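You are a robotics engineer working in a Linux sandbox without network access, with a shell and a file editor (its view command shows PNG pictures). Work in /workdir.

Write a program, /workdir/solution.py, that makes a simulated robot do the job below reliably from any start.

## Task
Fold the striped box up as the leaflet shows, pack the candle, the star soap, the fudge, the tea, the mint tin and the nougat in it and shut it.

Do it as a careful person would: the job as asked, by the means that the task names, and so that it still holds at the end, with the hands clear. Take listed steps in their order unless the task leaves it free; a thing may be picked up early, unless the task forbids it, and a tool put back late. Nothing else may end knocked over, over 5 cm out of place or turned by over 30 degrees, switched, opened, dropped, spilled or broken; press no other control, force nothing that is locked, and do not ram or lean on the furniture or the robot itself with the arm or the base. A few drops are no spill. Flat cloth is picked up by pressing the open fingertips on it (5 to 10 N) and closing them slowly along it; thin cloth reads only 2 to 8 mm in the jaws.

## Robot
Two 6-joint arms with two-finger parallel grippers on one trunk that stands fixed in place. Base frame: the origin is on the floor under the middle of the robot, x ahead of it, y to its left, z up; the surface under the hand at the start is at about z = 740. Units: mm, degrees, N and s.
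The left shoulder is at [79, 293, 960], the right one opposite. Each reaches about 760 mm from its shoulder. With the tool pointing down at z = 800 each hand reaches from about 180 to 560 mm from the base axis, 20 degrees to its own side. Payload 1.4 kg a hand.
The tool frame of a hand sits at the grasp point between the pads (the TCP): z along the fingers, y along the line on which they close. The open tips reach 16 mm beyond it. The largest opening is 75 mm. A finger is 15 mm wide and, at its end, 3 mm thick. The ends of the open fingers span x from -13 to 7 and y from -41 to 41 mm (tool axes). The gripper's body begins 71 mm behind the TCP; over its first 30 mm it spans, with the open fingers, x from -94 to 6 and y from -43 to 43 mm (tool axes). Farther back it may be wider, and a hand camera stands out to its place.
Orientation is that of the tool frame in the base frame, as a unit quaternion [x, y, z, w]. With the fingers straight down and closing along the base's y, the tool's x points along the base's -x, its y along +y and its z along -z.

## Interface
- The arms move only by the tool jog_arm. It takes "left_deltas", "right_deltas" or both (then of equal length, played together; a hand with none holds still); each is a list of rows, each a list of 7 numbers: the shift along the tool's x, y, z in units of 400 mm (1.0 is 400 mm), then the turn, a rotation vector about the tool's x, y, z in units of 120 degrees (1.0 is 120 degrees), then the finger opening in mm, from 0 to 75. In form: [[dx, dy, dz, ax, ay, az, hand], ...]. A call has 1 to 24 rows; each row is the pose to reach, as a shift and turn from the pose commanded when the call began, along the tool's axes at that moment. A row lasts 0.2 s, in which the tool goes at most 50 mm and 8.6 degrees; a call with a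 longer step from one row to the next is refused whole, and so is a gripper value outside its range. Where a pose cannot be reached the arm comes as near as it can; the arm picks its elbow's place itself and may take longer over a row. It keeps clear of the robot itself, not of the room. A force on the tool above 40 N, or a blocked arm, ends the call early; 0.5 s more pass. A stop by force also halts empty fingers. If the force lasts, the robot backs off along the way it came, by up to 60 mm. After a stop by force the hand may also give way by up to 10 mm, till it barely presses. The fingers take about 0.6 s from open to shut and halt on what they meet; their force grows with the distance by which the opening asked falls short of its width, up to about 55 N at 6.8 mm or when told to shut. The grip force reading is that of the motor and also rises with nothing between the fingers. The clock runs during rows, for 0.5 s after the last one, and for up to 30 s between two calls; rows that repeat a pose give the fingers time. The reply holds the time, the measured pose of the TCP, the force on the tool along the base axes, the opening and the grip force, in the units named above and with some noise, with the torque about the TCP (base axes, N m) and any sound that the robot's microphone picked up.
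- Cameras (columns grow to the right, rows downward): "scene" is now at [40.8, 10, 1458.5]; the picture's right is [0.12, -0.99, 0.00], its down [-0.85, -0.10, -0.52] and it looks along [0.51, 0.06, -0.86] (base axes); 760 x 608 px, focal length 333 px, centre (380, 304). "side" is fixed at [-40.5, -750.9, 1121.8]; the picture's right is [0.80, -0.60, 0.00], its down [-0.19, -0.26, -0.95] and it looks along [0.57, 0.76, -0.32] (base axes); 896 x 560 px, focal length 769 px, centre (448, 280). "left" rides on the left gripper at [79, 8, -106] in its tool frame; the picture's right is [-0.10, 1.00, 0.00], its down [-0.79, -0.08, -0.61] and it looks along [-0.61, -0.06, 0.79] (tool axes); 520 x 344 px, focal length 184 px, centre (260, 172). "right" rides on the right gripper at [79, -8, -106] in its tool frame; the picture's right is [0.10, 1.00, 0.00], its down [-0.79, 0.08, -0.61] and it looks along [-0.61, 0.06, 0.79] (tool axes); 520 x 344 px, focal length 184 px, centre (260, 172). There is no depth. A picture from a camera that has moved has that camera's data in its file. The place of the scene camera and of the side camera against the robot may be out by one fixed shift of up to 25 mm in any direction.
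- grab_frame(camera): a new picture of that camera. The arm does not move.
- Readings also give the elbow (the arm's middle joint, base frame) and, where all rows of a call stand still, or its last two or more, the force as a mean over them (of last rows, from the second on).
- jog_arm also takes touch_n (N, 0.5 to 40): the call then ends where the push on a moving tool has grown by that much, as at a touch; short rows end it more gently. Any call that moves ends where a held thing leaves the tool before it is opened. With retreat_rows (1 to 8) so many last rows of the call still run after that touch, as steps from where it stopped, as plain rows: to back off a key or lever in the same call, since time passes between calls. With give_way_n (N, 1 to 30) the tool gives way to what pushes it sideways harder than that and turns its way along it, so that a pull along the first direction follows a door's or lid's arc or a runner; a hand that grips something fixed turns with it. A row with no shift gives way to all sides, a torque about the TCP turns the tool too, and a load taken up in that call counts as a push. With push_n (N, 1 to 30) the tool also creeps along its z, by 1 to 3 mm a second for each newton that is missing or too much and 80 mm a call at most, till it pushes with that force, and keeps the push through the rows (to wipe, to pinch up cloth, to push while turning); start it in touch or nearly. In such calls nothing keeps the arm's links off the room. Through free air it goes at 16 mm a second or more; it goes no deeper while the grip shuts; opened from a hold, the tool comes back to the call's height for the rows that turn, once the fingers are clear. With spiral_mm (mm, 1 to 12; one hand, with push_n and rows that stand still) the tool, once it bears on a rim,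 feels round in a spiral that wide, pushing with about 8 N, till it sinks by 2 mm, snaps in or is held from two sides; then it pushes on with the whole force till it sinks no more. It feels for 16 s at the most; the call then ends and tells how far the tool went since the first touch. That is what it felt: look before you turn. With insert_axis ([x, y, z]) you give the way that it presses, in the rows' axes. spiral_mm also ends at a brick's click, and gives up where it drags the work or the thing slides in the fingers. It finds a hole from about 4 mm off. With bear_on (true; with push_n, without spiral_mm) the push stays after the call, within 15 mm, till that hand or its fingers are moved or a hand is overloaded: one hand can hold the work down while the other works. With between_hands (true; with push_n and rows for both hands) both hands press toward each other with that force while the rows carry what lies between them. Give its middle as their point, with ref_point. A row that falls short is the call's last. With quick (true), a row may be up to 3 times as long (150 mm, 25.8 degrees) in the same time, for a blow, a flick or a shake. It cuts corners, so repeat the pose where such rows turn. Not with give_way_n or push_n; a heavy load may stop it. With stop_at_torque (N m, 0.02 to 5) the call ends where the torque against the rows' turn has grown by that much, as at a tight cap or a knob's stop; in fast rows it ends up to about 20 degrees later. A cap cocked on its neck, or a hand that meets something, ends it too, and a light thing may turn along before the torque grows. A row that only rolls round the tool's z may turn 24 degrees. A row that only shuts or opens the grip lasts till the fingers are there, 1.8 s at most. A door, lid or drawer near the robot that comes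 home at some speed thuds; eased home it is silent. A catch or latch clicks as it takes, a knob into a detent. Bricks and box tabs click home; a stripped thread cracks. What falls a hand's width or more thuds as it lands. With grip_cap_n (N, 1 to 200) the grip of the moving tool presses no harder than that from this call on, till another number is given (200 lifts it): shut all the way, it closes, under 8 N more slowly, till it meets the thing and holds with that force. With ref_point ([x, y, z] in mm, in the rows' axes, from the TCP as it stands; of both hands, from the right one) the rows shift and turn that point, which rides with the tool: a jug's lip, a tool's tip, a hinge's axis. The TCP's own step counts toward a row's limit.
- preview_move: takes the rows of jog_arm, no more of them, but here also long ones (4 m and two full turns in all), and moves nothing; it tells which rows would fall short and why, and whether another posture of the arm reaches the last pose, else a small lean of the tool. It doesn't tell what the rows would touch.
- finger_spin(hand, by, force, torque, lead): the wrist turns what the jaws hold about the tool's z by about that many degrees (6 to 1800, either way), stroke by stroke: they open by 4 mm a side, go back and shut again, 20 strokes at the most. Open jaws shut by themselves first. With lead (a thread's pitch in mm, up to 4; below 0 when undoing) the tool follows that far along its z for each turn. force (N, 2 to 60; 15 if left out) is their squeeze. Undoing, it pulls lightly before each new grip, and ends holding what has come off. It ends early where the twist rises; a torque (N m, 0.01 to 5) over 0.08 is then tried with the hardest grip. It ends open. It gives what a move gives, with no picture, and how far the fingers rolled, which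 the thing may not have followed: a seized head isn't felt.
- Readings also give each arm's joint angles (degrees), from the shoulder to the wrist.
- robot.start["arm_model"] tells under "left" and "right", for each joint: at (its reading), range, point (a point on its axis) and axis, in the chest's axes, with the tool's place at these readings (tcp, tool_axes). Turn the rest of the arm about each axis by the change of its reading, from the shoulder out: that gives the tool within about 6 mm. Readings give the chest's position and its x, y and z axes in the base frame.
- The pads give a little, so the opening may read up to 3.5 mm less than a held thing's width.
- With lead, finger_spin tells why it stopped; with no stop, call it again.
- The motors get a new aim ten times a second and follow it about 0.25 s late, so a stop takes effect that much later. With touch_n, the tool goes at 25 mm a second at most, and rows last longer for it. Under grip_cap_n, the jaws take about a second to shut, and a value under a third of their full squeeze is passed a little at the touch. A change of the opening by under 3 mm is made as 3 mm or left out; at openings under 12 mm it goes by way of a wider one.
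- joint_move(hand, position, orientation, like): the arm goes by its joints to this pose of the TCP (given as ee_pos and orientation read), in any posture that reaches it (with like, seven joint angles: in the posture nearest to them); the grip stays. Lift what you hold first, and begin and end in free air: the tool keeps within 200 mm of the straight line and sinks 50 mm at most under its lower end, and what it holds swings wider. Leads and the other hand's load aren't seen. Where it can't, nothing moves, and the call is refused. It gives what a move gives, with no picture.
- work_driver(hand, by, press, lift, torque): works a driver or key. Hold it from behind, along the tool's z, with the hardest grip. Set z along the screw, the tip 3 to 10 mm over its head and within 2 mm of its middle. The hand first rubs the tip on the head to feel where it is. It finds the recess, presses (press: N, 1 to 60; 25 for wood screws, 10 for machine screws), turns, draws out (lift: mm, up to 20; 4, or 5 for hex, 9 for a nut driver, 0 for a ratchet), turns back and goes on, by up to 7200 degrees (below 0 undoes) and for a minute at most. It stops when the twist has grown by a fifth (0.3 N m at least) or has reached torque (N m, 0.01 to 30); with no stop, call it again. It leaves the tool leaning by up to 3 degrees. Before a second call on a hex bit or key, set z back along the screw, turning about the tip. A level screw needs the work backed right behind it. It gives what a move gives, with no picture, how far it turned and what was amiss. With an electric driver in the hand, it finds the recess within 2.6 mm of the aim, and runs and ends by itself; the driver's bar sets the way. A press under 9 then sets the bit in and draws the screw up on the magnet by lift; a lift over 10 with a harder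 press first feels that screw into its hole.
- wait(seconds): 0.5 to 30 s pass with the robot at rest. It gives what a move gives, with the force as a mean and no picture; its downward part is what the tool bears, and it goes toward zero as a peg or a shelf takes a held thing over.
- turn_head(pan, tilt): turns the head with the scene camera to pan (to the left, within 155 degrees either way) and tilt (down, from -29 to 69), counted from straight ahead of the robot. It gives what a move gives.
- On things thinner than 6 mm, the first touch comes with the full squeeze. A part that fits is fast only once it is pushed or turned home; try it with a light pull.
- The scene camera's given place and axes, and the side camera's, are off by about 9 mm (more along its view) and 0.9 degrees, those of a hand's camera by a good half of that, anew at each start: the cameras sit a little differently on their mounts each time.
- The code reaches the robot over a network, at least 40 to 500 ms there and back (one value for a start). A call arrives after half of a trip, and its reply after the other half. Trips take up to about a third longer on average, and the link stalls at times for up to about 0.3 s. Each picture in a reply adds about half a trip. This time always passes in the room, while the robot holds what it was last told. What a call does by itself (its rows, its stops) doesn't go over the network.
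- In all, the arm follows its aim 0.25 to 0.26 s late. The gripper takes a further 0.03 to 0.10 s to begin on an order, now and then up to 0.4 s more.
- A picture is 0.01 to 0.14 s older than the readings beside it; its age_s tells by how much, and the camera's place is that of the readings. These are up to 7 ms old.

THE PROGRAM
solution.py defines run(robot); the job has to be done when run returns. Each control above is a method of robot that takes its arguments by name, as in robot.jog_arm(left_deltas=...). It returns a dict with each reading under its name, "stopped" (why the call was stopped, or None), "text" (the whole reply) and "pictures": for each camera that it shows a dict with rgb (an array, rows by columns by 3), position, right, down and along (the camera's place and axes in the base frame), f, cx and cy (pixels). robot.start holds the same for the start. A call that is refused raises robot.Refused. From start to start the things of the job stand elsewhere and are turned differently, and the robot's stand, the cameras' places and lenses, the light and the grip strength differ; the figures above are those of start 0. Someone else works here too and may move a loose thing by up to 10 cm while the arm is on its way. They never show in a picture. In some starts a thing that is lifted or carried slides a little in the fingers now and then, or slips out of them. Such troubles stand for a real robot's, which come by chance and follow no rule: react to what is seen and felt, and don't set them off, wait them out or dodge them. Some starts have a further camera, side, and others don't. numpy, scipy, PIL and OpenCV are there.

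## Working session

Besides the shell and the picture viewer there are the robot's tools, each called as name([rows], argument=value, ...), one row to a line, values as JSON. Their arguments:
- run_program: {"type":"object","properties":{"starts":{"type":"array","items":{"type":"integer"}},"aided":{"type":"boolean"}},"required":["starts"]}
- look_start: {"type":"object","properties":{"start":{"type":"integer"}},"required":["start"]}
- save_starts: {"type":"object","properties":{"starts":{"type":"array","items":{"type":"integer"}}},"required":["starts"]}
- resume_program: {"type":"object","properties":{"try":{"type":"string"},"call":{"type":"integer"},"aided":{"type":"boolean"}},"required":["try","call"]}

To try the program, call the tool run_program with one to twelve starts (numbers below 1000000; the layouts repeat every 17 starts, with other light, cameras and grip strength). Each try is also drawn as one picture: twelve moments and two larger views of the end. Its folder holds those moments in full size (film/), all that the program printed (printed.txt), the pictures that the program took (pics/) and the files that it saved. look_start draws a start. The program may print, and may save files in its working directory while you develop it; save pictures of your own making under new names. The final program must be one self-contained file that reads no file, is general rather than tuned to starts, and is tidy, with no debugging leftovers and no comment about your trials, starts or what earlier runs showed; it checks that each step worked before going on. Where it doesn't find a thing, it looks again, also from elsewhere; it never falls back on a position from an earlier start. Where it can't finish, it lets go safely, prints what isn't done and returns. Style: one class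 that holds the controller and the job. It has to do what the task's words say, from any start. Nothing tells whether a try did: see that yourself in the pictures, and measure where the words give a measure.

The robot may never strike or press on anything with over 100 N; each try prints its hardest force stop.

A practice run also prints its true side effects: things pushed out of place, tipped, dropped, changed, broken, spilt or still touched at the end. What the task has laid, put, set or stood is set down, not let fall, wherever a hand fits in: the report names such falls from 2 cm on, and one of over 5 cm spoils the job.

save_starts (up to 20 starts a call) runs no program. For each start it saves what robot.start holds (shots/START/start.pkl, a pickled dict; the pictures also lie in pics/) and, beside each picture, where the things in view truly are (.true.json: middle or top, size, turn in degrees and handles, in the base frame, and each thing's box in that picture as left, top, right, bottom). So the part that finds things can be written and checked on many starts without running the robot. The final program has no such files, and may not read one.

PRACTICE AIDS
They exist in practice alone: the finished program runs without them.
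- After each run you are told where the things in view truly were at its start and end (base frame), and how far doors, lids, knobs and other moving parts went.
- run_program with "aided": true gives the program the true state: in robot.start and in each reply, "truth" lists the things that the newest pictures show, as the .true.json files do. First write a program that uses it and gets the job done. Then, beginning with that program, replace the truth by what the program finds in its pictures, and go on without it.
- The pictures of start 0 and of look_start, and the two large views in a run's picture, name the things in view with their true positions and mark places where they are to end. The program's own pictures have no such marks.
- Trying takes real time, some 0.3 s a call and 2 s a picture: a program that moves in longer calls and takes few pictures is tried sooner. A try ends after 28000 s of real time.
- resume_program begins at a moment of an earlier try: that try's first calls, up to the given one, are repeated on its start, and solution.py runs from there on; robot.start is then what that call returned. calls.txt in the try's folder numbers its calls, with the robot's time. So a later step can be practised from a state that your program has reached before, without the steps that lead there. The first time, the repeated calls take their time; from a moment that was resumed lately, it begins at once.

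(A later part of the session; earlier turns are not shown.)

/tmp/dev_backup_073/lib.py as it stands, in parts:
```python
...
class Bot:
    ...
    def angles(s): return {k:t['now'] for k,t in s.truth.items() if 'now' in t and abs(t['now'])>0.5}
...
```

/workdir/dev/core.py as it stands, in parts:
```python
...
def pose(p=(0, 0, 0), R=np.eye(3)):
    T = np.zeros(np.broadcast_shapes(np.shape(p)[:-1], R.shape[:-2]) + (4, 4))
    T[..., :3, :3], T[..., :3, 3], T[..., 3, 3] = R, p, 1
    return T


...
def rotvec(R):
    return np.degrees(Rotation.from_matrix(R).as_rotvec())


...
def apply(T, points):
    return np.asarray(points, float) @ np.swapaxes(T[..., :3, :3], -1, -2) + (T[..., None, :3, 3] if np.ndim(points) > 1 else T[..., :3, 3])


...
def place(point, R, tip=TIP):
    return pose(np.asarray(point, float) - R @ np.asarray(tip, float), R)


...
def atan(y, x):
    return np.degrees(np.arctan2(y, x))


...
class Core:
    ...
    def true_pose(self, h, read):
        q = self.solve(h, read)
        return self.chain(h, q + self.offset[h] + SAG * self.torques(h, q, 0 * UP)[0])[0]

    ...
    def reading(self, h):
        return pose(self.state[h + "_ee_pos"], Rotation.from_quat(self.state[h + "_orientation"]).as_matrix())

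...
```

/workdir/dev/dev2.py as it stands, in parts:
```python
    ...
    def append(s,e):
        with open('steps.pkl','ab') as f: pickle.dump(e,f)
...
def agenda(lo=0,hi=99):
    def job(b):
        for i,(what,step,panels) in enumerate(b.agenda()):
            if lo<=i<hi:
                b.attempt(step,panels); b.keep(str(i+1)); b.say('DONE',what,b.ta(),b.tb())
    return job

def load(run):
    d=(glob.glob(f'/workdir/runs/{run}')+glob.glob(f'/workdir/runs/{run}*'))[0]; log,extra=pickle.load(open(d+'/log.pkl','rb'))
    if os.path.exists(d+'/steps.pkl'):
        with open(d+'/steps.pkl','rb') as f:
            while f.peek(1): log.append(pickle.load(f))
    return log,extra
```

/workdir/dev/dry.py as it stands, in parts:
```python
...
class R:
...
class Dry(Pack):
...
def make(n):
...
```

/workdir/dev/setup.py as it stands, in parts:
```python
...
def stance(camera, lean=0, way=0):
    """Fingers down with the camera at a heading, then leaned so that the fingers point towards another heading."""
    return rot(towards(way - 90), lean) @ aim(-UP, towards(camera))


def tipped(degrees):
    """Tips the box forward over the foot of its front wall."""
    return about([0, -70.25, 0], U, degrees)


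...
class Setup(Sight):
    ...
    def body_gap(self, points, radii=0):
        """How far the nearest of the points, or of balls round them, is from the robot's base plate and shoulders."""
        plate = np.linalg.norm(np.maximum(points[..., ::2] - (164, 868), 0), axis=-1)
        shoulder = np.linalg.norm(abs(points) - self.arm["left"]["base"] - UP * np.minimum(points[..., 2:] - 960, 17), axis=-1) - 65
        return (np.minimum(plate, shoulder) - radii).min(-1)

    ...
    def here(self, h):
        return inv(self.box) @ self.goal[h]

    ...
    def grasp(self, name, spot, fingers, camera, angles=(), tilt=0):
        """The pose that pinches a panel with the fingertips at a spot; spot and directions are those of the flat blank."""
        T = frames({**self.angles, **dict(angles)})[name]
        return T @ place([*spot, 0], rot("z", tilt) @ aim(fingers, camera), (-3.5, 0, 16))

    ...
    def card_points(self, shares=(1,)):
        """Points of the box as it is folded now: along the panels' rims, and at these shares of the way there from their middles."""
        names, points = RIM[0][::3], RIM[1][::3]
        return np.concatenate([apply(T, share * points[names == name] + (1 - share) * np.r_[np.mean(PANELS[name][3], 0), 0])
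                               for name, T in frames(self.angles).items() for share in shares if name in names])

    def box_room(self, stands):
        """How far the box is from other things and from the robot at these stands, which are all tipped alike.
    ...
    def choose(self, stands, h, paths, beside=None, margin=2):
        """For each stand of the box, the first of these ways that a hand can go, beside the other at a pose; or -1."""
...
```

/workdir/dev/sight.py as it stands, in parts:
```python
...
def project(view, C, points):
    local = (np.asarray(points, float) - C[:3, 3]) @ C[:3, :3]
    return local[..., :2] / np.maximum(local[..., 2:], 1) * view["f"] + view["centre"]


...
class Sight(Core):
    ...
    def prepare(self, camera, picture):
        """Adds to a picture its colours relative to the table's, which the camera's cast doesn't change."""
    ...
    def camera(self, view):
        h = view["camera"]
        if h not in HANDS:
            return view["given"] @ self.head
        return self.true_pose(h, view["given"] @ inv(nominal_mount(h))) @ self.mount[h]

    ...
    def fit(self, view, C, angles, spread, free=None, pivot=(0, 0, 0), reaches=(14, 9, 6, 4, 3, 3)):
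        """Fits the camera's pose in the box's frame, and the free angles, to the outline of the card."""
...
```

```bash
cd /workdir; cat dev/dry.py; cat dev/S; cat dev/lint.py | head -40; cat dev/ed.py
```

```text
# dry run of the planning on the layouts: python dev/dry.py N [N..]  (N or RUN:state)
import sys,pickle,json,glob,time,traceback; sys.path.insert(0,'/workdir/dev')
from pack import *
np.set_printoptions(precision=0,suppress=True,linewidth=200)
class R:
    class Refused(Exception): pass
class Dry(Pack):
    def say(s,*a):
        if a[0] in('route','tight swing'): s.out.append((s.what,)+a)
    def rep(s,*a): pass
    snap=lies=rep
    def sync(s,h): pass
    def calibrate(s,p): pass
    def survey(s):
        for h in HANDS: s.park(h)
    def play(s,rows,grips=None,**o):
        for h,r in rows.items():
            if not r: continue
            s.sent[h]=r[-1]; s.grip[h]=((grips or {}).get(h) or [s.grip[h]])[-1]
        s.clicks+=2*(o.get('grip_cap_n')==40)
        for h in HANDS:
            s.state[h+'_width']=s.grip[h] or (6 if h=='left' else 1.4); s.state[h+'_wrist_force']=-s.load[h]; s.state[h+'_grasp_force']=20
            if h=='left' and s.what.startswith('pack') and not s.grip[h]: s.state['left_width']=TREATS[s.what[9:]].width
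    def hand(s,h): return s.goal[h] if hasattr(s,'goal') else super().hand(h)
    def find_box(s,states=()): s.survey()
    def press(s,h,T,f): s.move(h,T); return T
    def locate(s,h,free=None,loose=0,states=()): return dict(sigma=dict.fromkeys(PANELS,1))
    def slide(s,holds,stands,most):
        T,stands=s.longest_hold(holds,stands); s.box=stands[-1]
    def note_treats(s,cam):
        if s.what.startswith('pack') and s.grip['left'] not in (62,75) and cam=='left':
            n=s.what[9:]; s.treats[n]=Find(apply(s.box,[*TREATS[n].slot,1.5]),0)
        return s.treats
def make(n):
    st=pickle.load(open(f'/workdir/shots/{n}/start.pkl','rb')); r=R(); r.start=st; b=Dry(r); b.out=[]; b.what=''
    view=b.prepare('scene',st['pictures']['scene']); T={t['name']:t for t in json.load(open(glob.glob(f'/workdir/shots/{n}/pics/*scene*.true.json')[0]))['things']}
    b.prepare('right',st['pictures']['right']); fit=b.find_blank(view); B=T.get('striped box')
    b.box=level(b.camera(view)@inv(fit['C'])) if fit else pose([*B['centre'][:2],TABLE],rot('z',B['yaw']))
    b.chart(view)
    for k in TREATS:
        f=b.spot(view,k)
        b.treats[k]=f or Find(np.r_[b.board.mean(0),TABLE+9],0)
    b.state=dict(st); return b
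if __name__=='__main__':
  for n in sys.argv[1:]:
    t=time.time(); b=make(int(n.split(":")[0])%17); res='ok'
    if ':' in n:
        S=pickle.load(open(glob.glob(f'/workdir/runs/{n.split(":")[1]}_start{n.split(":")[0]}/1.state')[0],'rb'))
        b.__dict__.update({k:S[k] for k in ('offset','edge','board','box')})
        for k in 'free','clear': m=S[k]<=0; setattr(b,k,3*np.float32(distance_transform_edt(~m)-distance_transform_edt(m)))
    for what,step,_ in b.agenda():
        b.what=what
        try: b.caution=dict.fromkeys(b.caution,0); step()
        except Trouble as e: res=f'FAIL {what}: {e}'; break
    print('==',n,f'edge {b.edge:.0f}',res,f'{time.time()-t:.0f}s')
    print('   '+' | '.join(f"{''.join(w[0] for w in o[0].split() if w!='the')} "+(f"{o[4][0]:.0f},{o[4][1]:.0f},{o[5]%360:.0f} s{o[9]:.0f} t{o[11]:.0f}" if o[1]=='route' else f"TIGHT {o[2][0]} {o[3]:.0f}") for o in b.out if o[1]=='route' or o[3]<-3),flush=True)
#!/bin/bash
# summary of runs: troubles, stops and the last line
for d in /workdir/runs/$1*; do echo "== $(basename $d) strokes $(grep -c ' stroke ' $d/log.txt) brings $(grep -c ' bring ' $d/log.txt)"
 (grep -E "TROUBLE|REFUSED|Trouble|Error|  # " $d/log.txt | grep -v -E "held thing left|heard: click" | head -${2:-6}; grep DONE $d/log.txt | tail -1) | sort -n -s -k1,1 | sed -E 's/ +/ /g; s/\[ /[/g; s/File "[^"]*\/([a-z0-9]+).py", line/\1/g; s/Traceback .most recent call last.: //' | cut -c1-${3:-190}; done
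import ast,sys,builtins,symtable,importlib
sys.path.insert(0,'/workdir/dev')
import pack, dev2
src={m:open(f'/workdir/dev/{m}.py').read() for m in ('core','sight','setup','fold','treats','lid','pack')}
attrs=set(dir(dev2.dev(pack.Pack)))
for s in src.values():
    for n in ast.walk(ast.parse(s)):
        if isinstance(n,ast.Attribute) and isinstance(n.ctx,ast.Store): attrs.add(n.attr)
used=set()
for m,s in src.items():
    g=set(dir(importlib.import_module(m)))|set(dir(builtins))
    def walk(t):
        for y in t.get_symbols():
            if y.is_global() and y.is_referenced() and y.get_name() not in g: print(m,t.get_name(),'undefined',y.get_name())
        for c in t.get_children(): walk(c)
    walk(symtable.symtable(s,m,'exec'))
    for n in ast.walk(ast.parse(s)):
        if isinstance(n,ast.Attribute):
            used.add(n.attr)
            if isinstance(n.value,ast.Name) and n.value.id=='self' and n.attr not in attrs|{'truth'}: print(m,n.lineno,'no attr',n.attr)
        if isinstance(n,ast.Name) and isinstance(n.ctx,ast.Load): used.add(n.id)
for m,s in src.items():
    for n in ast.walk(ast.parse(s)):
        if isinstance(n,ast.FunctionDef) and n.name not in used and not n.name.startswith('__'): print(m,'unused',n.name)
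def edit(path,*pairs):
    s=open('/workdir/dev/'+path).read()
    for a,b in zip(pairs[::2],pairs[1::2]):
        if isinstance(a,tuple):
            i=s.index(a[0]); j=s.index(a[1],i+1) if a[1] else len(s); s=s[:i]+b+s[j:]
        else:
            assert s.count(a)==1,(path,s.count(a),a); s=s.replace(a,b)
    open('/workdir/dev/'+path,'w').write(s)
```

```bash
cd /workdir; cat > /tmp/d32.py <<'EOF_PY'
import sys; sys.path.insert(0,'/workdir/dev')
from dry import *
n='32:073'
b=make(int(n.split(":")[0])%17)
S=pickle.load(open(glob.glob(f'/workdir/runs/{n.split(":")[1]}_start{n.split(":")[0]}/1.state')[0],'rb'))
b.__dict__.update({k:S[k] for k in ('offset','edge','board','box')})
for k in 'free','clear': m=S[k]<=0; setattr(b,k,3*np.float32(distance_transform_edt(~m)-distance_transform_edt(m)))
for what,step,_ in b.agenda():
    b.what=what
    if what.startswith('crease the near'): break
    step()
d={k:v for k,v in b.__dict__.items() if k!='robot'}
pickle.dump(d,open('/tmp/d32.pkl','wb'))
print(b.offset, b.box, b.board)
img=np.dstack([(b.free>0)*120+(b.clear>0)*120]*3).astype(np.uint8)[::-1,::-1]
cv2.imwrite('/workdir/v/m32.png',cv2.resize(img,None,fx=2,fy=2,interpolation=0))
EOF_PY
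OMP_NUM_THREADS=1 python /tmp/d32.py; ls runs/073_start32 runs/073_start32/film
```

```text
{'left': array([ 1., -1.,  0.,  1.,  1., -1.]), 'right': array([ 2., -2.,  1., -2.,  4.,  3.])} [[  -1.   -0.    0.  358.]
 [   0.   -1.    0. -160.]
 [   0.    0.    1.  740.]
 [   0.    0.    0.    1.]] [[309. -33.]
 [241. 204.]
 [383. 244.]
 [450.   7.]]
runs/073_start32:
1.state
calls.txt
film
film.png
log.pkl
log.txt
pics
printed.txt
solution.py
steps.pkl

runs/073_start32/film:
00_0s.png
01_25s.png
02_45s.png
03_70s.png
04_96s.png
05_126s.png
06_173s.png
07_209s.png
08_256s.png
09_317s.png
10_360s.png
11_421s.png
```

View /workdir/v/m32.png

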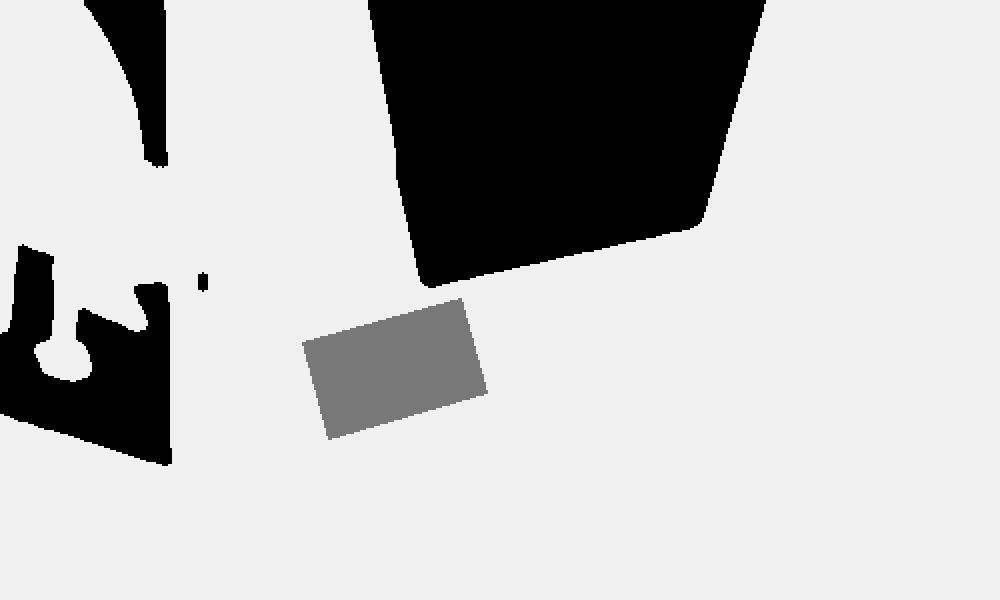

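View /workdir/runs/073_start32/film/04_96s.png

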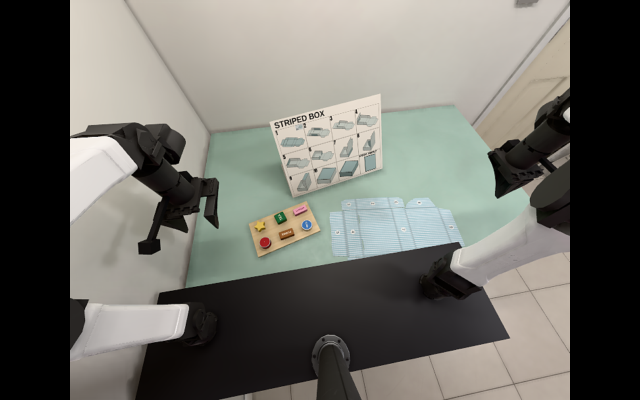

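```bash
cd /workdir; cat > /tmp/d32b.py <<'EOF_PY'
import sys; sys.path.insert(0,'/workdir/dev')
from dry import *
b=Dry.__new__(Dry); b.__dict__.update(pickle.load(open('/tmp/d32.pkl','rb'))); b.robot=R()
hold=b.here('left'); print(apply(hold,TIP), b.angles)
xs,ys,yaws=np.arange(230,560,10),np.arange(-450,-20,10),np.arange(90,271,10)
spots=np.stack(np.meshgrid(xs,ys,TABLE,indexing='ij'),-1)
for end in 'near','far':
  for tilt in 25,15,35:
    grid=(pose(spots,np.array([rot('z',y) for y in yaws]))@pose(-MIDDLE)@tipped(tilt)); st=grid.reshape(-1,4,4)
    room=b.box_room(st); ok=(room>4)&(apply(st,FEET)[...,0].min(1)>b.edge+3); n0=ok.sum()
    ok[ok]=b.choose(st[ok],'left',[[hold]])>=0; n1=ok.sum()
    name,s=end+' wing',SIGN[end]
    res=[]
    for t in 35,25,15,5:
        way=[b.grasp(name,(s*124,221),-V,-s*U,{name:turn},-s*t) for turn in np.linspace(0,154,22)]
        g=ok.copy(); g[g]=b.choose(st[g],'right',[way],hold,margin=3)>=0
        c=b.clear; b.clear=c*0+999; g2=ok.copy(); g2[g2]=b.choose(st[g2],'right',[way],hold,margin=3)>=0; b.clear=c
        P=apply(st[g],MIDDLE); 
        res.append((t,g.sum(),g2.sum(),P.mean(0)[:2].round() if g.any() else None, np.unique(atan(st[g,1,0],st[g,0,0]).round()%360)))
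    print(end,tilt,n0,n1,res)
EOF_PY
OMP_NUM_THREADS=1 python /tmp/d32b.py
```

```text
[  3. -67.  23.] {'front': 90, 'top': 90, 'inner': 90, 'back': 33, 'lid': 2, 'flap': 0.0, 'near side': 90, 'near front ear': 90, 'near back ear': 86, 'near wing': 0.0, 'far side': 90, 'far front ear': 90, 'far back ear': 86, 'far wing': 0.0}
near 25 5961 920 [(35, np.int64(0), np.int64(0), None, array([], dtype=float64)), (25, np.int64(0), np.int64(0), None, array([], dtype=float64)), (15, np.int64(0), np.int64(0), None, array([], dtype=float64)), (5, np.int64(1), np.int64(1), array([ 348., -191.]), array([140.]))]
near 15 4777 560 [(35, np.int64(0), np.int64(0), None, array([], dtype=float64)), (25, np.int64(0), np.int64(0), None, array([], dtype=float64)), (15, np.int64(0), np.int64(0), None, array([], dtype=float64)), (5, np.int64(0), np.int64(0), None, array([], dtype=float64))]
near 35 6824 1401 [(35, np.int64(0), np.int64(0), None, array([], dtype=float64)), (25, np.int64(0), np.int64(0), None, array([], dtype=float64)), (15, np.int64(1), np.int64(1), array([ 335., -202.]), array([140.])), (5, np.int64(55), np.int64(55), array([ 315., -192.]), array([140., 150., 160.]))]
far 25 5961 920 [(35, np.int64(0), np.int64(0), None, array([], dtype=float64)), (25, np.int64(0), np.int64(0), None, array([], dtype=float64)), (15, np.int64(10), np.int64(10), array([ 299., -195.]), array([130., 140.])), (5, np.int64(6), np.int64(6), array([ 286., -197.]), array([130.]))]
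far 15 4777 560 [(35, np.int64(0), np.int64(0), None, array([], dtype=float64)), (25, np.int64(0), np.int64(0), None, array([], dtype=float64)), (15, np.int64(2), np.int64(2), array([ 338., -187.]), array([140.])), (5, np.int64(0), np.int64(0), None, array([], dtype=float64))]
far 35 6824 1401 [(35, np.int64(0), np.int64(0), None, array([], dtype=float64)), (25, np.int64(0), np.int64(0), None, array([], dtype=float64)), (15, np.int64(1), np.int64(1), array([ 248., -145.]), array([130.])), (5, np.int64(98), np.int64(98), array([ 277., -190.]), array([130., 140., 150., 160.]))]
```

```bash
cd /workdir; cat > /tmp/d32b.py <<'EOF_PY'
import sys; sys.path.insert(0,'/workdir/dev')
from dry import *
b=Dry.__new__(Dry); b.__dict__.update(pickle.load(open('/tmp/d32.pkl','rb'))); b.robot=R()
xs,ys,yaws=np.arange(230,560,10),np.arange(-450,-20,10),np.arange(90,271,10)
spots=np.stack(np.meshgrid(xs,ys,TABLE,indexing='ij'),-1)
for tilt in 25,32:
 grid=(pose(spots,np.array([rot('z',y) for y in yaws]))@pose(-MIDDLE)@tipped(tilt)); st=grid.reshape(-1,4,4)
 room=b.box_room(st); ok0=(room>4)&(apply(st,FEET)[...,0].min(1)>b.edge+3)
 for u,ht in (55,24),(20,24),(0,15),(55,10),(20,10):
  hold=place([u, -67, 24], rot("y", ht) @ stance(0), (-3.5, 0, 16))
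  ok=ok0.copy(); ok[ok]=b.choose(st[ok],'left',[[hold]])>=0; n1=ok.sum()
  for end in 'near','far':
    name,s=end+' wing',SIGN[end]
    res=[]
    for t in 25,15,8:
        way=[b.grasp(name,(s*124,221),-V,-s*U,{name:turn},-s*t) for turn in np.linspace(0,154,22)]
        g=ok.copy(); g[g]=b.choose(st[g],'right',[way],hold,margin=3)>=0
        P=apply(st[g],MIDDLE); 
        res.append(f"{t}: {g.sum()} {P.mean(0)[:2].round() if g.any() else ''} {np.unique(atan(st[g,1,0],st[g,0,0]).round()%360)}")
    print(tilt,(u,ht),end,n1,*res)
EOF_PY
OMP_NUM_THREADS=1 python /tmp/d32b.py; grep -h -B1 -A3 "route" runs/073_start{17,19,24,28,29,30,31,33}/log.txt | grep -E "route" | cut -c1-120 | tail -40
```

```text
25 (55, 24) near 994 25: 0  [] 15: 2 [ 354. -227.] [130.] 8: 9 [ 343. -209.] [130.]
25 (55, 24) far 994 25: 53 [ 302. -176.] [110. 120.] 15: 147 [ 305. -202.] [110. 120. 130. 140.] 8: 145 [ 308. -203.] [110. 120. 130. 140.]
25 (20, 24) near 1039 25: 0  [] 15: 1 [ 349. -222.] [130.] 8: 8 [ 341. -206.] [130.]
25 (20, 24) far 1039 25: 22 [ 293. -173.] [110. 120.] 15: 89 [ 303. -199.] [110. 120. 130. 140.] 8: 87 [ 305. -200.] [110. 120. 130. 140.]
25 (0, 15) near 920 25: 0  [] 15: 0  [] 8: 0  []
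25 (0, 15) far 920 25: 0  [] 15: 10 [ 299. -195.] [130. 140.] 8: 11 [ 303. -194.] [130. 140.]
25 (55, 10) near 747 25: 0  [] 15: 0  [] 8: 1 [ 319. -202.] [130.]
25 (55, 10) far 747 25: 3 [ 277. -177.] [120.] 15: 38 [ 301. -199.] [120. 130. 140.] 8: 38 [ 303. -198.] [120. 130. 140.]
25 (20, 10) near 814 25: 0  [] 15: 0  [] 8: 0  []
25 (20, 10) far 814 25: 0  [] 15: 8 [ 302. -191.] [130. 140.] 8: 9 [ 307. -191.] [130. 140.]
32 (55, 24) near 1244 25: 0  [] 15: 34 [ 342. -233.] [130. 140.] 8: 70 [ 336. -219.] [130. 140. 150. 160.]
32 (55, 24) far 1244 25: 3 [ 285. -157.] [110.] 15: 73 [ 295. -185.] [110. 120. 130.] 8: 243 [ 293. -209.] [110. 120. 130. 140. 150.]
32 (20, 24) near 1329 25: 0  [] 15: 19 [ 338. -218.] [130. 140.] 8: 51 [ 332. -210.] [130. 140. 150. 160.]
32 (20, 24) far 1329 25: 0  [] 15: 36 [ 287. -182.] [110. 120. 130.] 8: 164 [ 289. -205.] [110. 120. 130. 140. 150.]
32 (0, 15) near 1233 25: 0  [] 15: 7 [ 331. -209.] [140.] 8: 22 [ 324. -194.] [140. 150. 160.]
32 (0, 15) far 1233 25: 0  [] 15: 5 [ 269. -169.] [130.] 8: 60 [ 284. -192.] [130. 140. 150.]
32 (55, 10) near 994 25: 0  [] 15: 16 [ 341. -213.] [140.] 8: 35 [ 330. -203.] [130. 140. 150. 160.]
32 (55, 10) far 994 25: 0  [] 15: 15 [ 282. -179.] [120. 130.] 8: 101 [ 287. -199.] [120. 130. 140. 150.]
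32 (20, 10) near 1091 25: 0  [] 15: 6 [ 331. -205.] [140.] 8: 22 [ 325. -192.] [140. 150. 160.]
32 (20, 10) far 1091 25: 0  [] 15: 4 [ 263. -165.] [130.] 8: 58 [ 285. -191.] [130. 140. 150.]
21 70s route [ 329.2 -251.2] 171.8 [ 379.2 -251.2] 171.8 n 368 slack 40.0 toll 1.0 6
137 377s route [ 321.3 -244.9] 176.9 [ 381.3 -244.9] 176.9 n 8738 slack 25.0 toll 1.0 7
387 867s route [ 394.7 -280.1] 173.8 [ 364.7 -250.1] 173.8 n 860 slack 26.9 toll 1.0 4
467 1032s route [ 365.1 -251.5] 174.1 [ 385.1 -211.5] -175.9 n 191 slack 15.0 toll 1.0 5
557 1234s route [ 380.7 -204.7] -173.9 [ 400.7 -184.7] 146.1 n 363 slack 25.0 toll 1.0 5
572 1284s route [ 400.7 -184.7] 146.1 [ 417.5 -154.6] 146.1 n 218 slack 18.0 toll 1.0 3
585 1325s route [ 419.1 -150.8] 145.7 [ 357.6 -142.1] 135.7 n 847 slack 26.9 toll 1.0 8
614 1401s route [ 352.3 -146.1] 134.9 [ 362.3 -166.1] 154.9 n 217 slack 15.0 toll 1.0 3
624 1430s route [ 362.3 -166.1] 154.9 [ 372.3 -156.1] 174.9 n 82 slack 15.0 toll 1.0 3
21 67s route [ 317.7 -160.8] 170.3 [ 317.7 -210.8] 170.3 n 281 slack 28.3 toll 1.0 6
123 322s route [ 285.4 -203.4] 173.5 [ 355.4 -203.4] -176.5 n 5353 slack 20.0 toll 1.0 8
200 451s route [ 379.5 -207.4] -179.1 [ 359.5 -197.4] -179.1 n 5349 slack 20.0 toll 27.0 3
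238 524s route [ 370.3 -201.8] -179.7 [ 350.3 -131.8] 170.3 n 436 slack 18.0 toll 3.0 8
480 969s route [ 355.4 -157. ] 172.6 [ 365.4 -157. ] 162.6 n 187 slack 15.0 toll 1.0 2
495 1014s route [ 365.4 -157. ] 162.6 [ 369.1 -115.4] 162.6 n 103 slack 15.0 toll 1.0 4
508 1051s route [ 370.2 -114.1] 162.1 [ 327.7 -104.4] 142.1 n 927 slack 25.0 toll 1.0 6
520 1083s route [ 327.6 -104.2] 141.5 [ 357.6 -104.2] -178.5 n 1 slack 10.0 toll 1.0 5
20 70s route [ 331.8 -192.2] 141.8 [ 381.8 -252.2] 141.8 n 339 slack 30.0 toll 42.6 9
176 424s route [ 367.1 -262.3] 140.7 [ 387.1 -262.3] -179.3 n 1428 slack 25.0 toll 1.0 5
318 699s route [ 399.7 -296. ] -174.4 [ 369.7 -246. ] 175.6 n 596 slack 26.9 toll 1.0 6
372 809s route [ 369.7 -249.3] 176.8 [ 369.7 -249.3] 156.8 n 1835 slack 30.0 toll 1.0 3
389 845s route [ 369.7 -249.3] 156.8 [ 379.7 -129.3] 176.8 n 201 slack 15.0 toll 1.0 13
406 888s route [ 379.7 -129.3] 176.8 [ 349.7 -139.3] 106.8 n 411 slack 25.0 toll 1.0 8
435 958s route [ 353.5 -144.3] 108.9 [ 333.5 -144.3] 148.9 n 1095 slack 25.0 toll 1.0 5
493 1094s route [ 343.1 -142.9] 147.0 [ 363.1 -182.9] -173.0 n 2293 slack 25.0 toll 1.0 5
521 1181s route [ 356.4 -182.9] -171.5 [ 396.4 -142.9] 168.5 n 410 slack 26.9 toll 1.0 5
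536 1228s route [ 396.4 -142.9] 168.5 [ 400.9 -131.5] 158.5 n 114 slack 15.0 toll 1.0 2
549 1263s route [ 397.3 -131.6] 159.3 [ 325.3 -102.3] 139.3 n 292 slack 25.0 toll 4.0 9
561 1296s route [324.5 -99.9] 139.9 [ 464.5 -119.9] 179.9 n 12 slack 14.1 toll 1.0 15
573 1330s route [ 464.5 -119.9] 179.9 [ 364.5 -139.9] 179.9 n 198 slack 25.0 toll 1.0 11
21 53s route [ 321.8 -158.2] 167.4 [ 381.8 -258.2] 167.4 n 299 slack 30.0 toll 105.0 13
345 629s route [ 365.7 -308.5] 169.8 [ 345.7 -258.5] 169.8 n 577 slack 26.9 toll 1.0 6
370 686s route [ 346.1 -256.1] 170.3 [ 366.1 -256.1] 160.3 n 837 slack 25.0 toll 1.0 3
439 812s route [ 369.8 -255.2] 160.2 [ 349.8 -255.2] -179.8 n 1594 slack 25.0 toll 1.0 3
467 883s route [ 350.3 -261.1] 180.0 [ 390.3 -171.1] 170.0 n 405 slack 25.0 toll 1.0 10
482 926s route [ 390.3 -171.1] 170.0 [ 394.5 -139.7] 160.0 n 85 slack 14.1 toll 1.0 3
495 958s route [ 392.1 -144.9] 159.9 [ 289.9 -135.5] 139.9 n 307 slack 25.0 toll 1.0 12
519 1010s route [ 311.2 -132.9] 140.2 [ 280.5 -145. ] 130.2 n 455 slack 25.0 toll 27.0 6
541 1059s route [ 304.2 -150.1] 129.8 [ 294.8 -144. ] 119.8 n 288 slack 26.9 toll 1.0 3
563 1110s route [ 306.5 -146.9] 117.7 [ 287.3 -141.3] 117.7 n 354 slack 25.0 toll 1.0 4
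```

```bash
cd /workdir; sed -n '/DONE crease the near wing/,$p' runs/073_start33/log.txt | cut -c1-230 | head -24
```

```text
495 958s DONE crease the near wing front=90 top=90 ns=90 inner=90 nfe=90 fs=89 ffe=90 nw=86 fbe=84 nbe=87 [406 -97 28 y159 t24]
495 958s route [ 392.1 -144.9] 159.9 [ 289.9 -135.5] 139.9 n 307 slack 25.0 toll 1.0 12
500 972s   see right 0.68 112 [-4.4 11.3 -4.4] 1.9
502 977s pinched tip [-120.1  198.7   82.8] e [ 0.5 -0.   1.2] F [ 0.  0. -0.] w 0.0 21.7 front=90 top=90 ns=90 inner=90 nfe=90 fs=89 ffe=90 nw=86 fbe=84 nbe=87 [323 -89 26 y140 t22]
502 977s TROUBLE the right hand didn't get the card front=90 top=90 ns=90 inner=90 nfe=90 fs=89 ffe=90 nw=86 fbe=84 nbe=87 [323 -89 26 y140 t22]
513 992s   see scene 0.99 193 [-17.5 -30.9  -0.3] -1.5 back 34>46~0(47) fw 0>1~2(0)
515 998s   see right 0.98 105 [-0.8 -1.8 -0.3] -0.1 back 46>45~1(46) fw 1>-1~3(0)
519 1010s pinched tip [ 57.8 -66.4  23.4] e [-0.4  0.6  0.9] F [ 1. -0.  1.] w 6.1 25.8 front=90 top=89 ns=90 inner=92 back=46 nfe=90 fs=89 ffe=90 nw=86 fbe=87 nbe=88 [343 -95 0 y140 t0]
519 1010s route [ 311.2 -132.9] 140.2 [ 280.5 -145. ] 130.2 n 455 slack 25.0 toll 27.0 6
523 1020s   see right 0.77 154 [ 2.2  4.5 -4.1] -2.2
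525 1025s pinched tip [-120.9  174.2  110.5] e [-0.3  0.1 -1. ] F [ 0. -0. -0.] w 0.0 32.8 front=90 top=89 ns=90 inner=92 back=46 nfe=90 fs=89 ffe=90 nw=86 fbe=87 nbe=87 [317 -116 28 y130 t24]
525 1025s TROUBLE the right hand didn't get the card front=90 top=89 ns=90 inner=92 back=46 nfe=90 fs=89 ffe=90 nw=86 fbe=87 nbe=87 [317 -116 28 y130 t24]
535 1039s   see scene 0.92 176 [-12.4 -18.1  -0.1] 1.1 back 40>51~0(51) fw -1>0~2(0)
537 1046s   see right 0.95 101 [-1.8 -3.6 -0.3] -0.4 back 51>50~1(51) fw 0>0~4(0)
541 1059s pinched tip [ 57.6 -67.7  22.7] e [-0.6 -0.7  0.1] F [-0. -0.  1.] w 6.0 26.2 front=90 top=87 ns=90 inner=93 back=50 nfe=90 fs=89 ffe=90 nw=86 fbe=87 nbe=88 [343 -118 0 y129 t0]
541 1059s route [ 304.2 -150.1] 129.8 [ 294.8 -144. ] 119.8 n 288 slack 26.9 toll 1.0 3
545 1069s   see right 0.53 120 [ 0.2 -3.4  2.3] -0.6
547 1074s pinched tip [-119.6  163.2  120. ] e [ 1.  -1.1 -0.1] F [ 0.  0. -0.] w 0.0 0.7 front=90 top=87 ns=90 inner=94 back=50 nfe=90 fs=89 ffe=90 nw=86 fbe=87 nbe=87 [335 -122 28 y119 t24]
547 1074s TROUBLE the right hand didn't get the card front=90 top=87 ns=90 inner=94 back=50 nfe=90 fs=89 ffe=90 nw=86 fbe=87 nbe=87 [335 -122 28 y119 t24]
557 1089s   see scene 0.95 147 [ -9.9 -12.3   0. ] -1.7 back 50>48~0(49) fw 0>-0~2(0)
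559 1096s   see right 0.97 106 [-0.5 -2.2 -0.1] -0.4 back 48>48~1(48) fw -0>-0~4(0)
563 1110s pinched tip [ 56.  -67.4  22.8] e [-2.2 -0.4  0.3] F [1. 0. 1.] w 6.0 26.6 front=90 top=86 ns=90 inner=95 back=48 nfe=90 fs=89 ffe=90 nw=86 fbe=87 nbe=88 [353 -126 0 y117 t0]
563 1110s route [ 306.5 -146.9] 117.7 [ 287.3 -141.3] 117.7 n 354 slack 25.0 toll 1.0 4
567 1119s   see right 0.49 120 [-0.4 -2.5 -2.2] 1.4
```

```bash
cd /workdir; cat > /tmp/d33.py <<'EOF_PY'
import sys; sys.path.insert(0,'/workdir/dev')
from dry import *
from dev2 import load
log,extra=load('073_start33')
b=make(16)
for e in log:
    if 494<=e['n']<=503 or e['n'] in (520,521,522,523,524,525):
        b.angles=dict(e['angles']); P=b.card_points(); 
        W=apply(e['box'],P); k=np.linalg.norm(np.maximum(W[:,::2]-(164,868),0),axis=1)
        b.angles.update({k_:v for k_,v in e['ang'].items() if k_ in b.angles}); W2=apply(e['box'],b.card_points()); k2=np.linalg.norm(np.maximum(W2[:,::2]-(164,868),0),axis=1)
        print(e['n'],e['name'],'bel back',round(e['angles']['back']),'true',e['ang'].get('back'),'gap',k.min().round(),W[k.argmin()],'| true angles',k2.min().round(),W2[k2.argmin()],'sh',b.body_gap(W).round(), e['tb']['centre'],e['box'][:3,3])
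EOF_PY
OMP_NUM_THREADS=1 python /tmp/d33.py; ls runs/073_start33/film; grep -n -i -E "touch|lean|side eff|pushed" runs/073_start33/printed.txt | head
```

```text
494 jog_arm bel back 31 true 0.1 gap 125.0 [ 286.1 -183.7  893.2] | true angles 88.0 [ 252.4 -275.   868.9] sh 125.0 [406.0, -97.0, 769.0] [410.4 -93.7 763.6]
495 jog_arm bel back 31 true 0.1 gap 125.0 [ 286.1 -183.7  893.2] | true angles 88.0 [ 252.4 -275.   868.9] sh 125.0 [406.0, -97.0, 769.0] [410.4 -93.7 763.6]
496 jog_arm bel back 31 true 0.1 gap 125.0 [ 286.1 -183.7  893.2] | true angles 88.0 [ 252.4 -275.   868.9] sh 125.0 [406.0, -97.0, 769.0] [410.4 -93.7 763.6]
497 jog_arm bel back 31 true 0.1 gap 125.0 [ 286.1 -183.7  893.2] | true angles 88.0 [ 252.4 -275.   868.9] sh 125.0 [325.0, -97.0, 778.0] [410.4 -93.7 763.6]
498 jog_arm bel back 31 true 0.1 gap 23.0 [ 183.5 -125.8  879.9] | true angles 0.0 [ 161.4 -152.1  840.1] sh 23.0 [324.0, -89.0, 767.0] [324.9 -93.9 769.7]
499 jog_arm bel back 31 true 0.1 gap 23.0 [ 183.5 -125.8  879.9] | true angles 0.0 [ 161.4 -152.1  840.1] sh 23.0 [324.0, -89.0, 767.0] [324.9 -93.9 769.7]
500 grab_frame bel back 31 true 0.1 gap 23.0 [ 183.5 -125.8  879.9] | true angles 0.0 [ 161.4 -152.1  840.1] sh 23.0 [324.0, -89.0, 767.0] [324.9 -93.9 769.7]
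501 jog_arm bel back 34 true 0.1 gap 18.0 [ 179.5 -132.7  876.8] | true angles 0.0 [ 160.4 -156.4  839.6] sh 18.0 [323.0, -89.0, 767.0] [ 315.  -101.1  781.9]
502 jog_arm bel back 34 true 0.1 gap 18.0 [ 179.5 -132.7  876.8] | true angles 0.0 [ 160.4 -156.4  839.6] sh 18.0 [323.0, -89.0, 767.0] [ 315.  -101.1  781.9]
503 jog_arm bel back 34 true 0.1 gap 18.0 [ 179.5 -132.7  876.8] | true angles 0.0 [ 160.4 -156.4  839.6] sh 18.0 [323.0, -89.0, 767.0] [ 315.  -101.1  781.9]
520 jog_arm bel back 45 true 45.9 gap 0.0 [ 162.5 -174.3  866.2] | true angles 0.0 [ 161.9 -175.1  865.2] sh 0.0 [318.0, -115.0, 769.0] [349.6 -86.8 740. ]
521 jog_arm bel back 45 true 45.9 gap 35.0 [ 197.7 -100.2  876.2] | true angles 35.0 [ 197.6 -100.2  876.2] sh 35.0 [318.0, -115.0, 769.0] [ 322.1 -109.9  769.7]
522 jog_arm bel back 45 true 45.9 gap 35.0 [ 197.7 -100.2  876.2] | true angles 35.0 [ 197.6 -100.2  876.2] sh 35.0 [318.0, -116.0, 769.0] [ 322.1 -109.9  769.7]
523 grab_frame bel back 45 true 45.9 gap 35.0 [ 197.7 -100.2  876.2] | true angles 35.0 [ 197.6 -100.2  876.2] sh 35.0 [318.0, -116.0, 769.0] [ 322.1 -109.9  769.7]
524 jog_arm bel back 40 true 45.9 gap 23.0 [ 184.2 -108.7  878. ] | true angles 30.0 [ 193.1 -101.8  873.8] sh 23.0 [317.0, -116.0, 769.0] [ 324.7 -114.2  767.8]
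525 jog_arm bel back 40 true 45.9 gap 23.0 [ 184.2 -108.7  878. ] | true angles 30.0 [ 193.1 -101.8  873.8] sh 23.0 [317.0, -116.0, 769.0] [ 324.7 -114.2  767.8]
00_0s.png
01_34s.png
02_82s.png
03_126s.png
04_206s.png
05_277s.png
06_425s.png
07_585s.png
08_723s.png
09_825s.png
10_992s.png
11_1133s.png
```

```bash
cd /workdir; cat > /tmp/d33.py <<'EOF_PY'
import sys; sys.path.insert(0,'/workdir/dev')
from dry import *
from dev2 import load
log,extra=load('073_start33')
b=make(16); b.__dict__.update(extra)
ims=[]
for e in log:
    if e['n'] in (485,486,487,488,500,523,545) and e['pic']:
        cam=list(e['pic'])[0]; b.state=e['state']; v=b.prepare(cam,e['pic'][cam]); C=inv(e['box'])@b.camera(v)
        im=np.ascontiguousarray(e['pic'][cam]['rgb'][...,::-1]).copy()
        b.angles=e['angles']
        for p in project(v,C,b.card_points()): cv2.circle(im,tuple(int(x) for x in np.clip(p,-999,9999)),1,(0,0,255),-1)
        cv2.putText(im,str(e['n']),(5,20),0,0.6,(0,255,255),2); ims.append(im)
print(len(ims)); ims=(ims+[ims[0]*0]*4)[:4]
cv2.imwrite('/workdir/v/a.png',np.vstack([np.hstack(ims[:2]),np.hstack(ims[2:])]))
EOF_PY
OMP_NUM_THREADS=1 python /tmp/d33.py
```

```text
4
```

View /workdir/v/a.png

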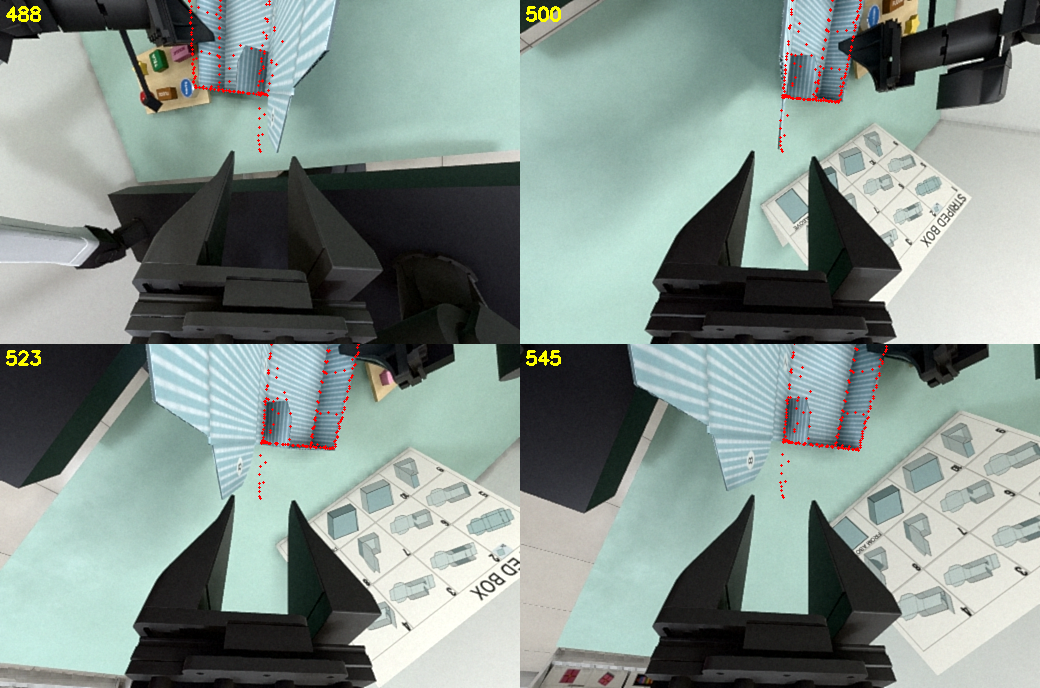

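```bash
cd /workdir; cat > /tmp/d33.py <<'EOF_PY'
import sys; sys.path.insert(0,'/workdir/dev')
from dry import *
from dev2 import load
np.set_printoptions(precision=1)
import glob
for run in ['073_start33']+[f'073_start{k}' for k in (17,19,24,28,29,30,31)]:
  log,extra=load(run)
  b=make(16); b.__dict__.update(extra)
  for i,e in enumerate(log):
    if e['pic'] and 'right' in e['pic'] and e['box'] is not None and e['box'][2,2]<0.99:
        cam='right'; b.state=e['state']; v=b.prepare(cam,e['pic'][cam]); C=inv(e['box'])@b.camera(v)
        pivot=apply(inv(e['box']),apply(b.true_pose('right',b.reading('right')),TIP))*[1,1,0]
        out=[]
        for loose in 7,3:
          fits=[]
          for d in 0,-6,-12,6:
            A=dict(e['angles']); A['back']+=d
            free={k:3 for k,a in A.items() if abs(a)>4}|{'back':8}
            f=b.fit(v,C,A,(loose,)*3+(loose/3,)*3,free,pivot,(22,14,9,6,4,3,3)); M=C@inv(f['C']); fits.append((f['count']*f['share']**2,f,M))
          _,f,M=max(fits,key=lambda t:t[0])
          out.append(f"{f['share']:.2f} {f['count']} back {f['angles']['back']:.0f} d{apply(M,pivot)-pivot} r{rotvec(M[:3,:3])}")
        nx=log[i+1]
        print(run[-2:],e['n'],f"bel {e['angles']['back']:.0f} true {e['ang'].get('back')} lid {e['ang'].get('lid')} used {nx['angles']['back']:.0f}",*out,sep=' | ')
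EOF_PY
OMP_NUM_THREADS=1 python /tmp/d33.py
```

```text
33 | 488 | bel 33 true 0.1 lid 0.0 used 31 | 0.98 153 back 31 d[-0.4  3.  -6.1] r[ 0.1 -0.8  0.3] | 0.97 152 back 30 d[-0.7  2.4 -4.3] r[ 0.6 -0.4  0.4]
33 | 500 | bel 31 true 0.1 lid -0.6 used 34 | 0.88 145 back 26 d[ 3.  -7.   6.3] r[ 0.3  0.4 -0.4] | 0.85 136 back 27 d[-2.  -3.7  4.8] r[-0.2  0.1  0.9]
33 | 523 | bel 45 true 45.9 lid 0.7 used 40 | 0.90 152 back 33 d[-4.1 -4.4 -0. ] r[0.1 0.6 1.1] | 0.80 154 back 34 d[-2.  -0.1  1.5] r[ 0.   0.9 -0.8]
33 | 545 | bel 50 true 49.8 lid 1.3 used 50 | 0.85 152 back 33 d[-1.  -4.9 -6.8] r[-1.   0.1 -0. ] | 0.83 149 back 33 d[ 0.8  0.4 -0.4] r[-0.1  0.5 -0.6]
33 | 567 | bel 48 true 47.9 lid 1.2 used 48 | 0.98 149 back 32 d[ 2.1 -3.4 -3.3] r[-0.2  0.8  1. ] | 0.98 147 back 33 d[ 2.3 -0.9 -0.7] r[0.1 0.8 0.8]
17 | 551 | bel 33 true -0.0 lid -0.0 used 30 | 0.93 122 back 30 d[-2.1 -1.5  3.7] r[ 1.2 -0.7  0.5] | 0.94 127 back 30 d[-1.5 -1.4  1.4] r[ 0.6 -0.8  0.3]
17 | 563 | bel 30 true -0.0 lid 1.8 used 32 | 0.62 179 back 32 d[ 1.   4.3 -2.3] r[-0.2  0.3 -0.4] | 0.62 179 back 32 d[-0.4  2.9 -2.4] r[-0.1  0.2 -0. ]
19 | 450 | bel 33 true 0.0 lid -0.1 used 30 | 0.96 123 back 30 d[-3.7 -2.4  6.7] r[ 0.8 -0.7  0.2] | 0.96 121 back 31 d[-2.7 -1.9  2.1] r[-0.1 -0.5 -0.2]
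19 | 462 | bel 30 true 0.0 lid 0.4 used 35 | 0.89 229 back 29 d[ 4.8  3.4 -2.6] r[ 0.2  0.6 -0. ] | 0.85 226 back 29 d[ 2.4  2.5 -2.6] r[0.3 0.4 0.5]
24 | 529 | bel 33 true -0.0 lid 3.3 used 32 | 0.99 123 back 32 d[-4.1 -1.2 -2.7] r[-0.4 -1.1  1.3] | 0.99 123 back 32 d[-4.  -0.4 -1.3] r[-0.2 -1.   1.1]
24 | 541 | bel 32 true -0.0 lid 5.7 used 32 | 0.69 171 back 32 d[-0.3  0.7  1.1] r[0.5 0.1 0.6] | 0.67 171 back 33 d[ 0.4 -0.  -0.2] r[0.3 0.1 0.4]
28 | 488 | bel 33 true -0.1 lid -0.1 used 30 | 1.00 132 back 29 d[-6.7 -2.4  0.5] r[ 0.6 -0.6  1. ] | 1.00 133 back 30 d[-6.2 -1.7 -0.1] r[ 0.4 -0.7  0.8]
28 | 500 | bel 30 true -0.1 lid 0.4 used 34 | 0.95 231 back 29 d[ 7.5  3.5 -1.8] r[ 0.1  0.6 -0.9] | 0.86 231 back 29 d[ 2.2  2.  -1.9] r[0.2 0.2 0.1]
29 | 578 | bel 33 true 0.1 lid -0.0 used 30 | 0.97 142 back 29 d[-0.1 -5.3  1.5] r[ 0.1 -1.4  0.3] | 0.95 144 back 30 d[ 0.4 -2.4  1.7] r[-0.1 -1.3  0.1]
29 | 590 | bel 30 true 0.1 lid 1.1 used 34 | 0.94 227 back 28 d[ 3.3 -4.7 -1.9] r[-0.1  0.8 -0.1] | 0.95 230 back 28 d[ 1.9 -2.1  0.3] r[0.3 0.6 0.2]
30 | 501 | bel 33 true 0.0 lid -0.0 used 30 | 0.97 173 back 30 d[-1.4 -1.8  5.7] r[ 1.  -1.4  0.2] | 0.96 173 back 31 d[-1.1 -1.8  3.1] r[ 0.4 -1.5  0.1]
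30 | 513 | bel 30 true 0.0 lid 1.5 used 33 | 0.90 223 back 29 d[ 6.2 -1.9 -6.1] r[-0.2  0.  -1.3] | 0.87 217 back 28 d[ 2.7 -0.2 -2.6] r[ 0.4 -0.1 -0.7]
31 | 542 | bel 33 true -0.0 lid -0.1 used 31 | 1.00 162 back 31 d[-0.4  1.2 -3.1] r[ 0.7 -0.7  1.3] | 0.99 162 back 30 d[-0.5  1.2 -2.4] r[ 0.8 -0.6  1.3]
31 | 554 | bel 31 true -0.0 lid -0.3 used 29 | 0.93 165 back 29 d[-0.1 -2.9 -3.3] r[-1.2 -0.3  0.8] | 0.91 152 back 29 d[ 0.5 -0.6 -0.3] r[-0.7 -0.3  0.6]
```

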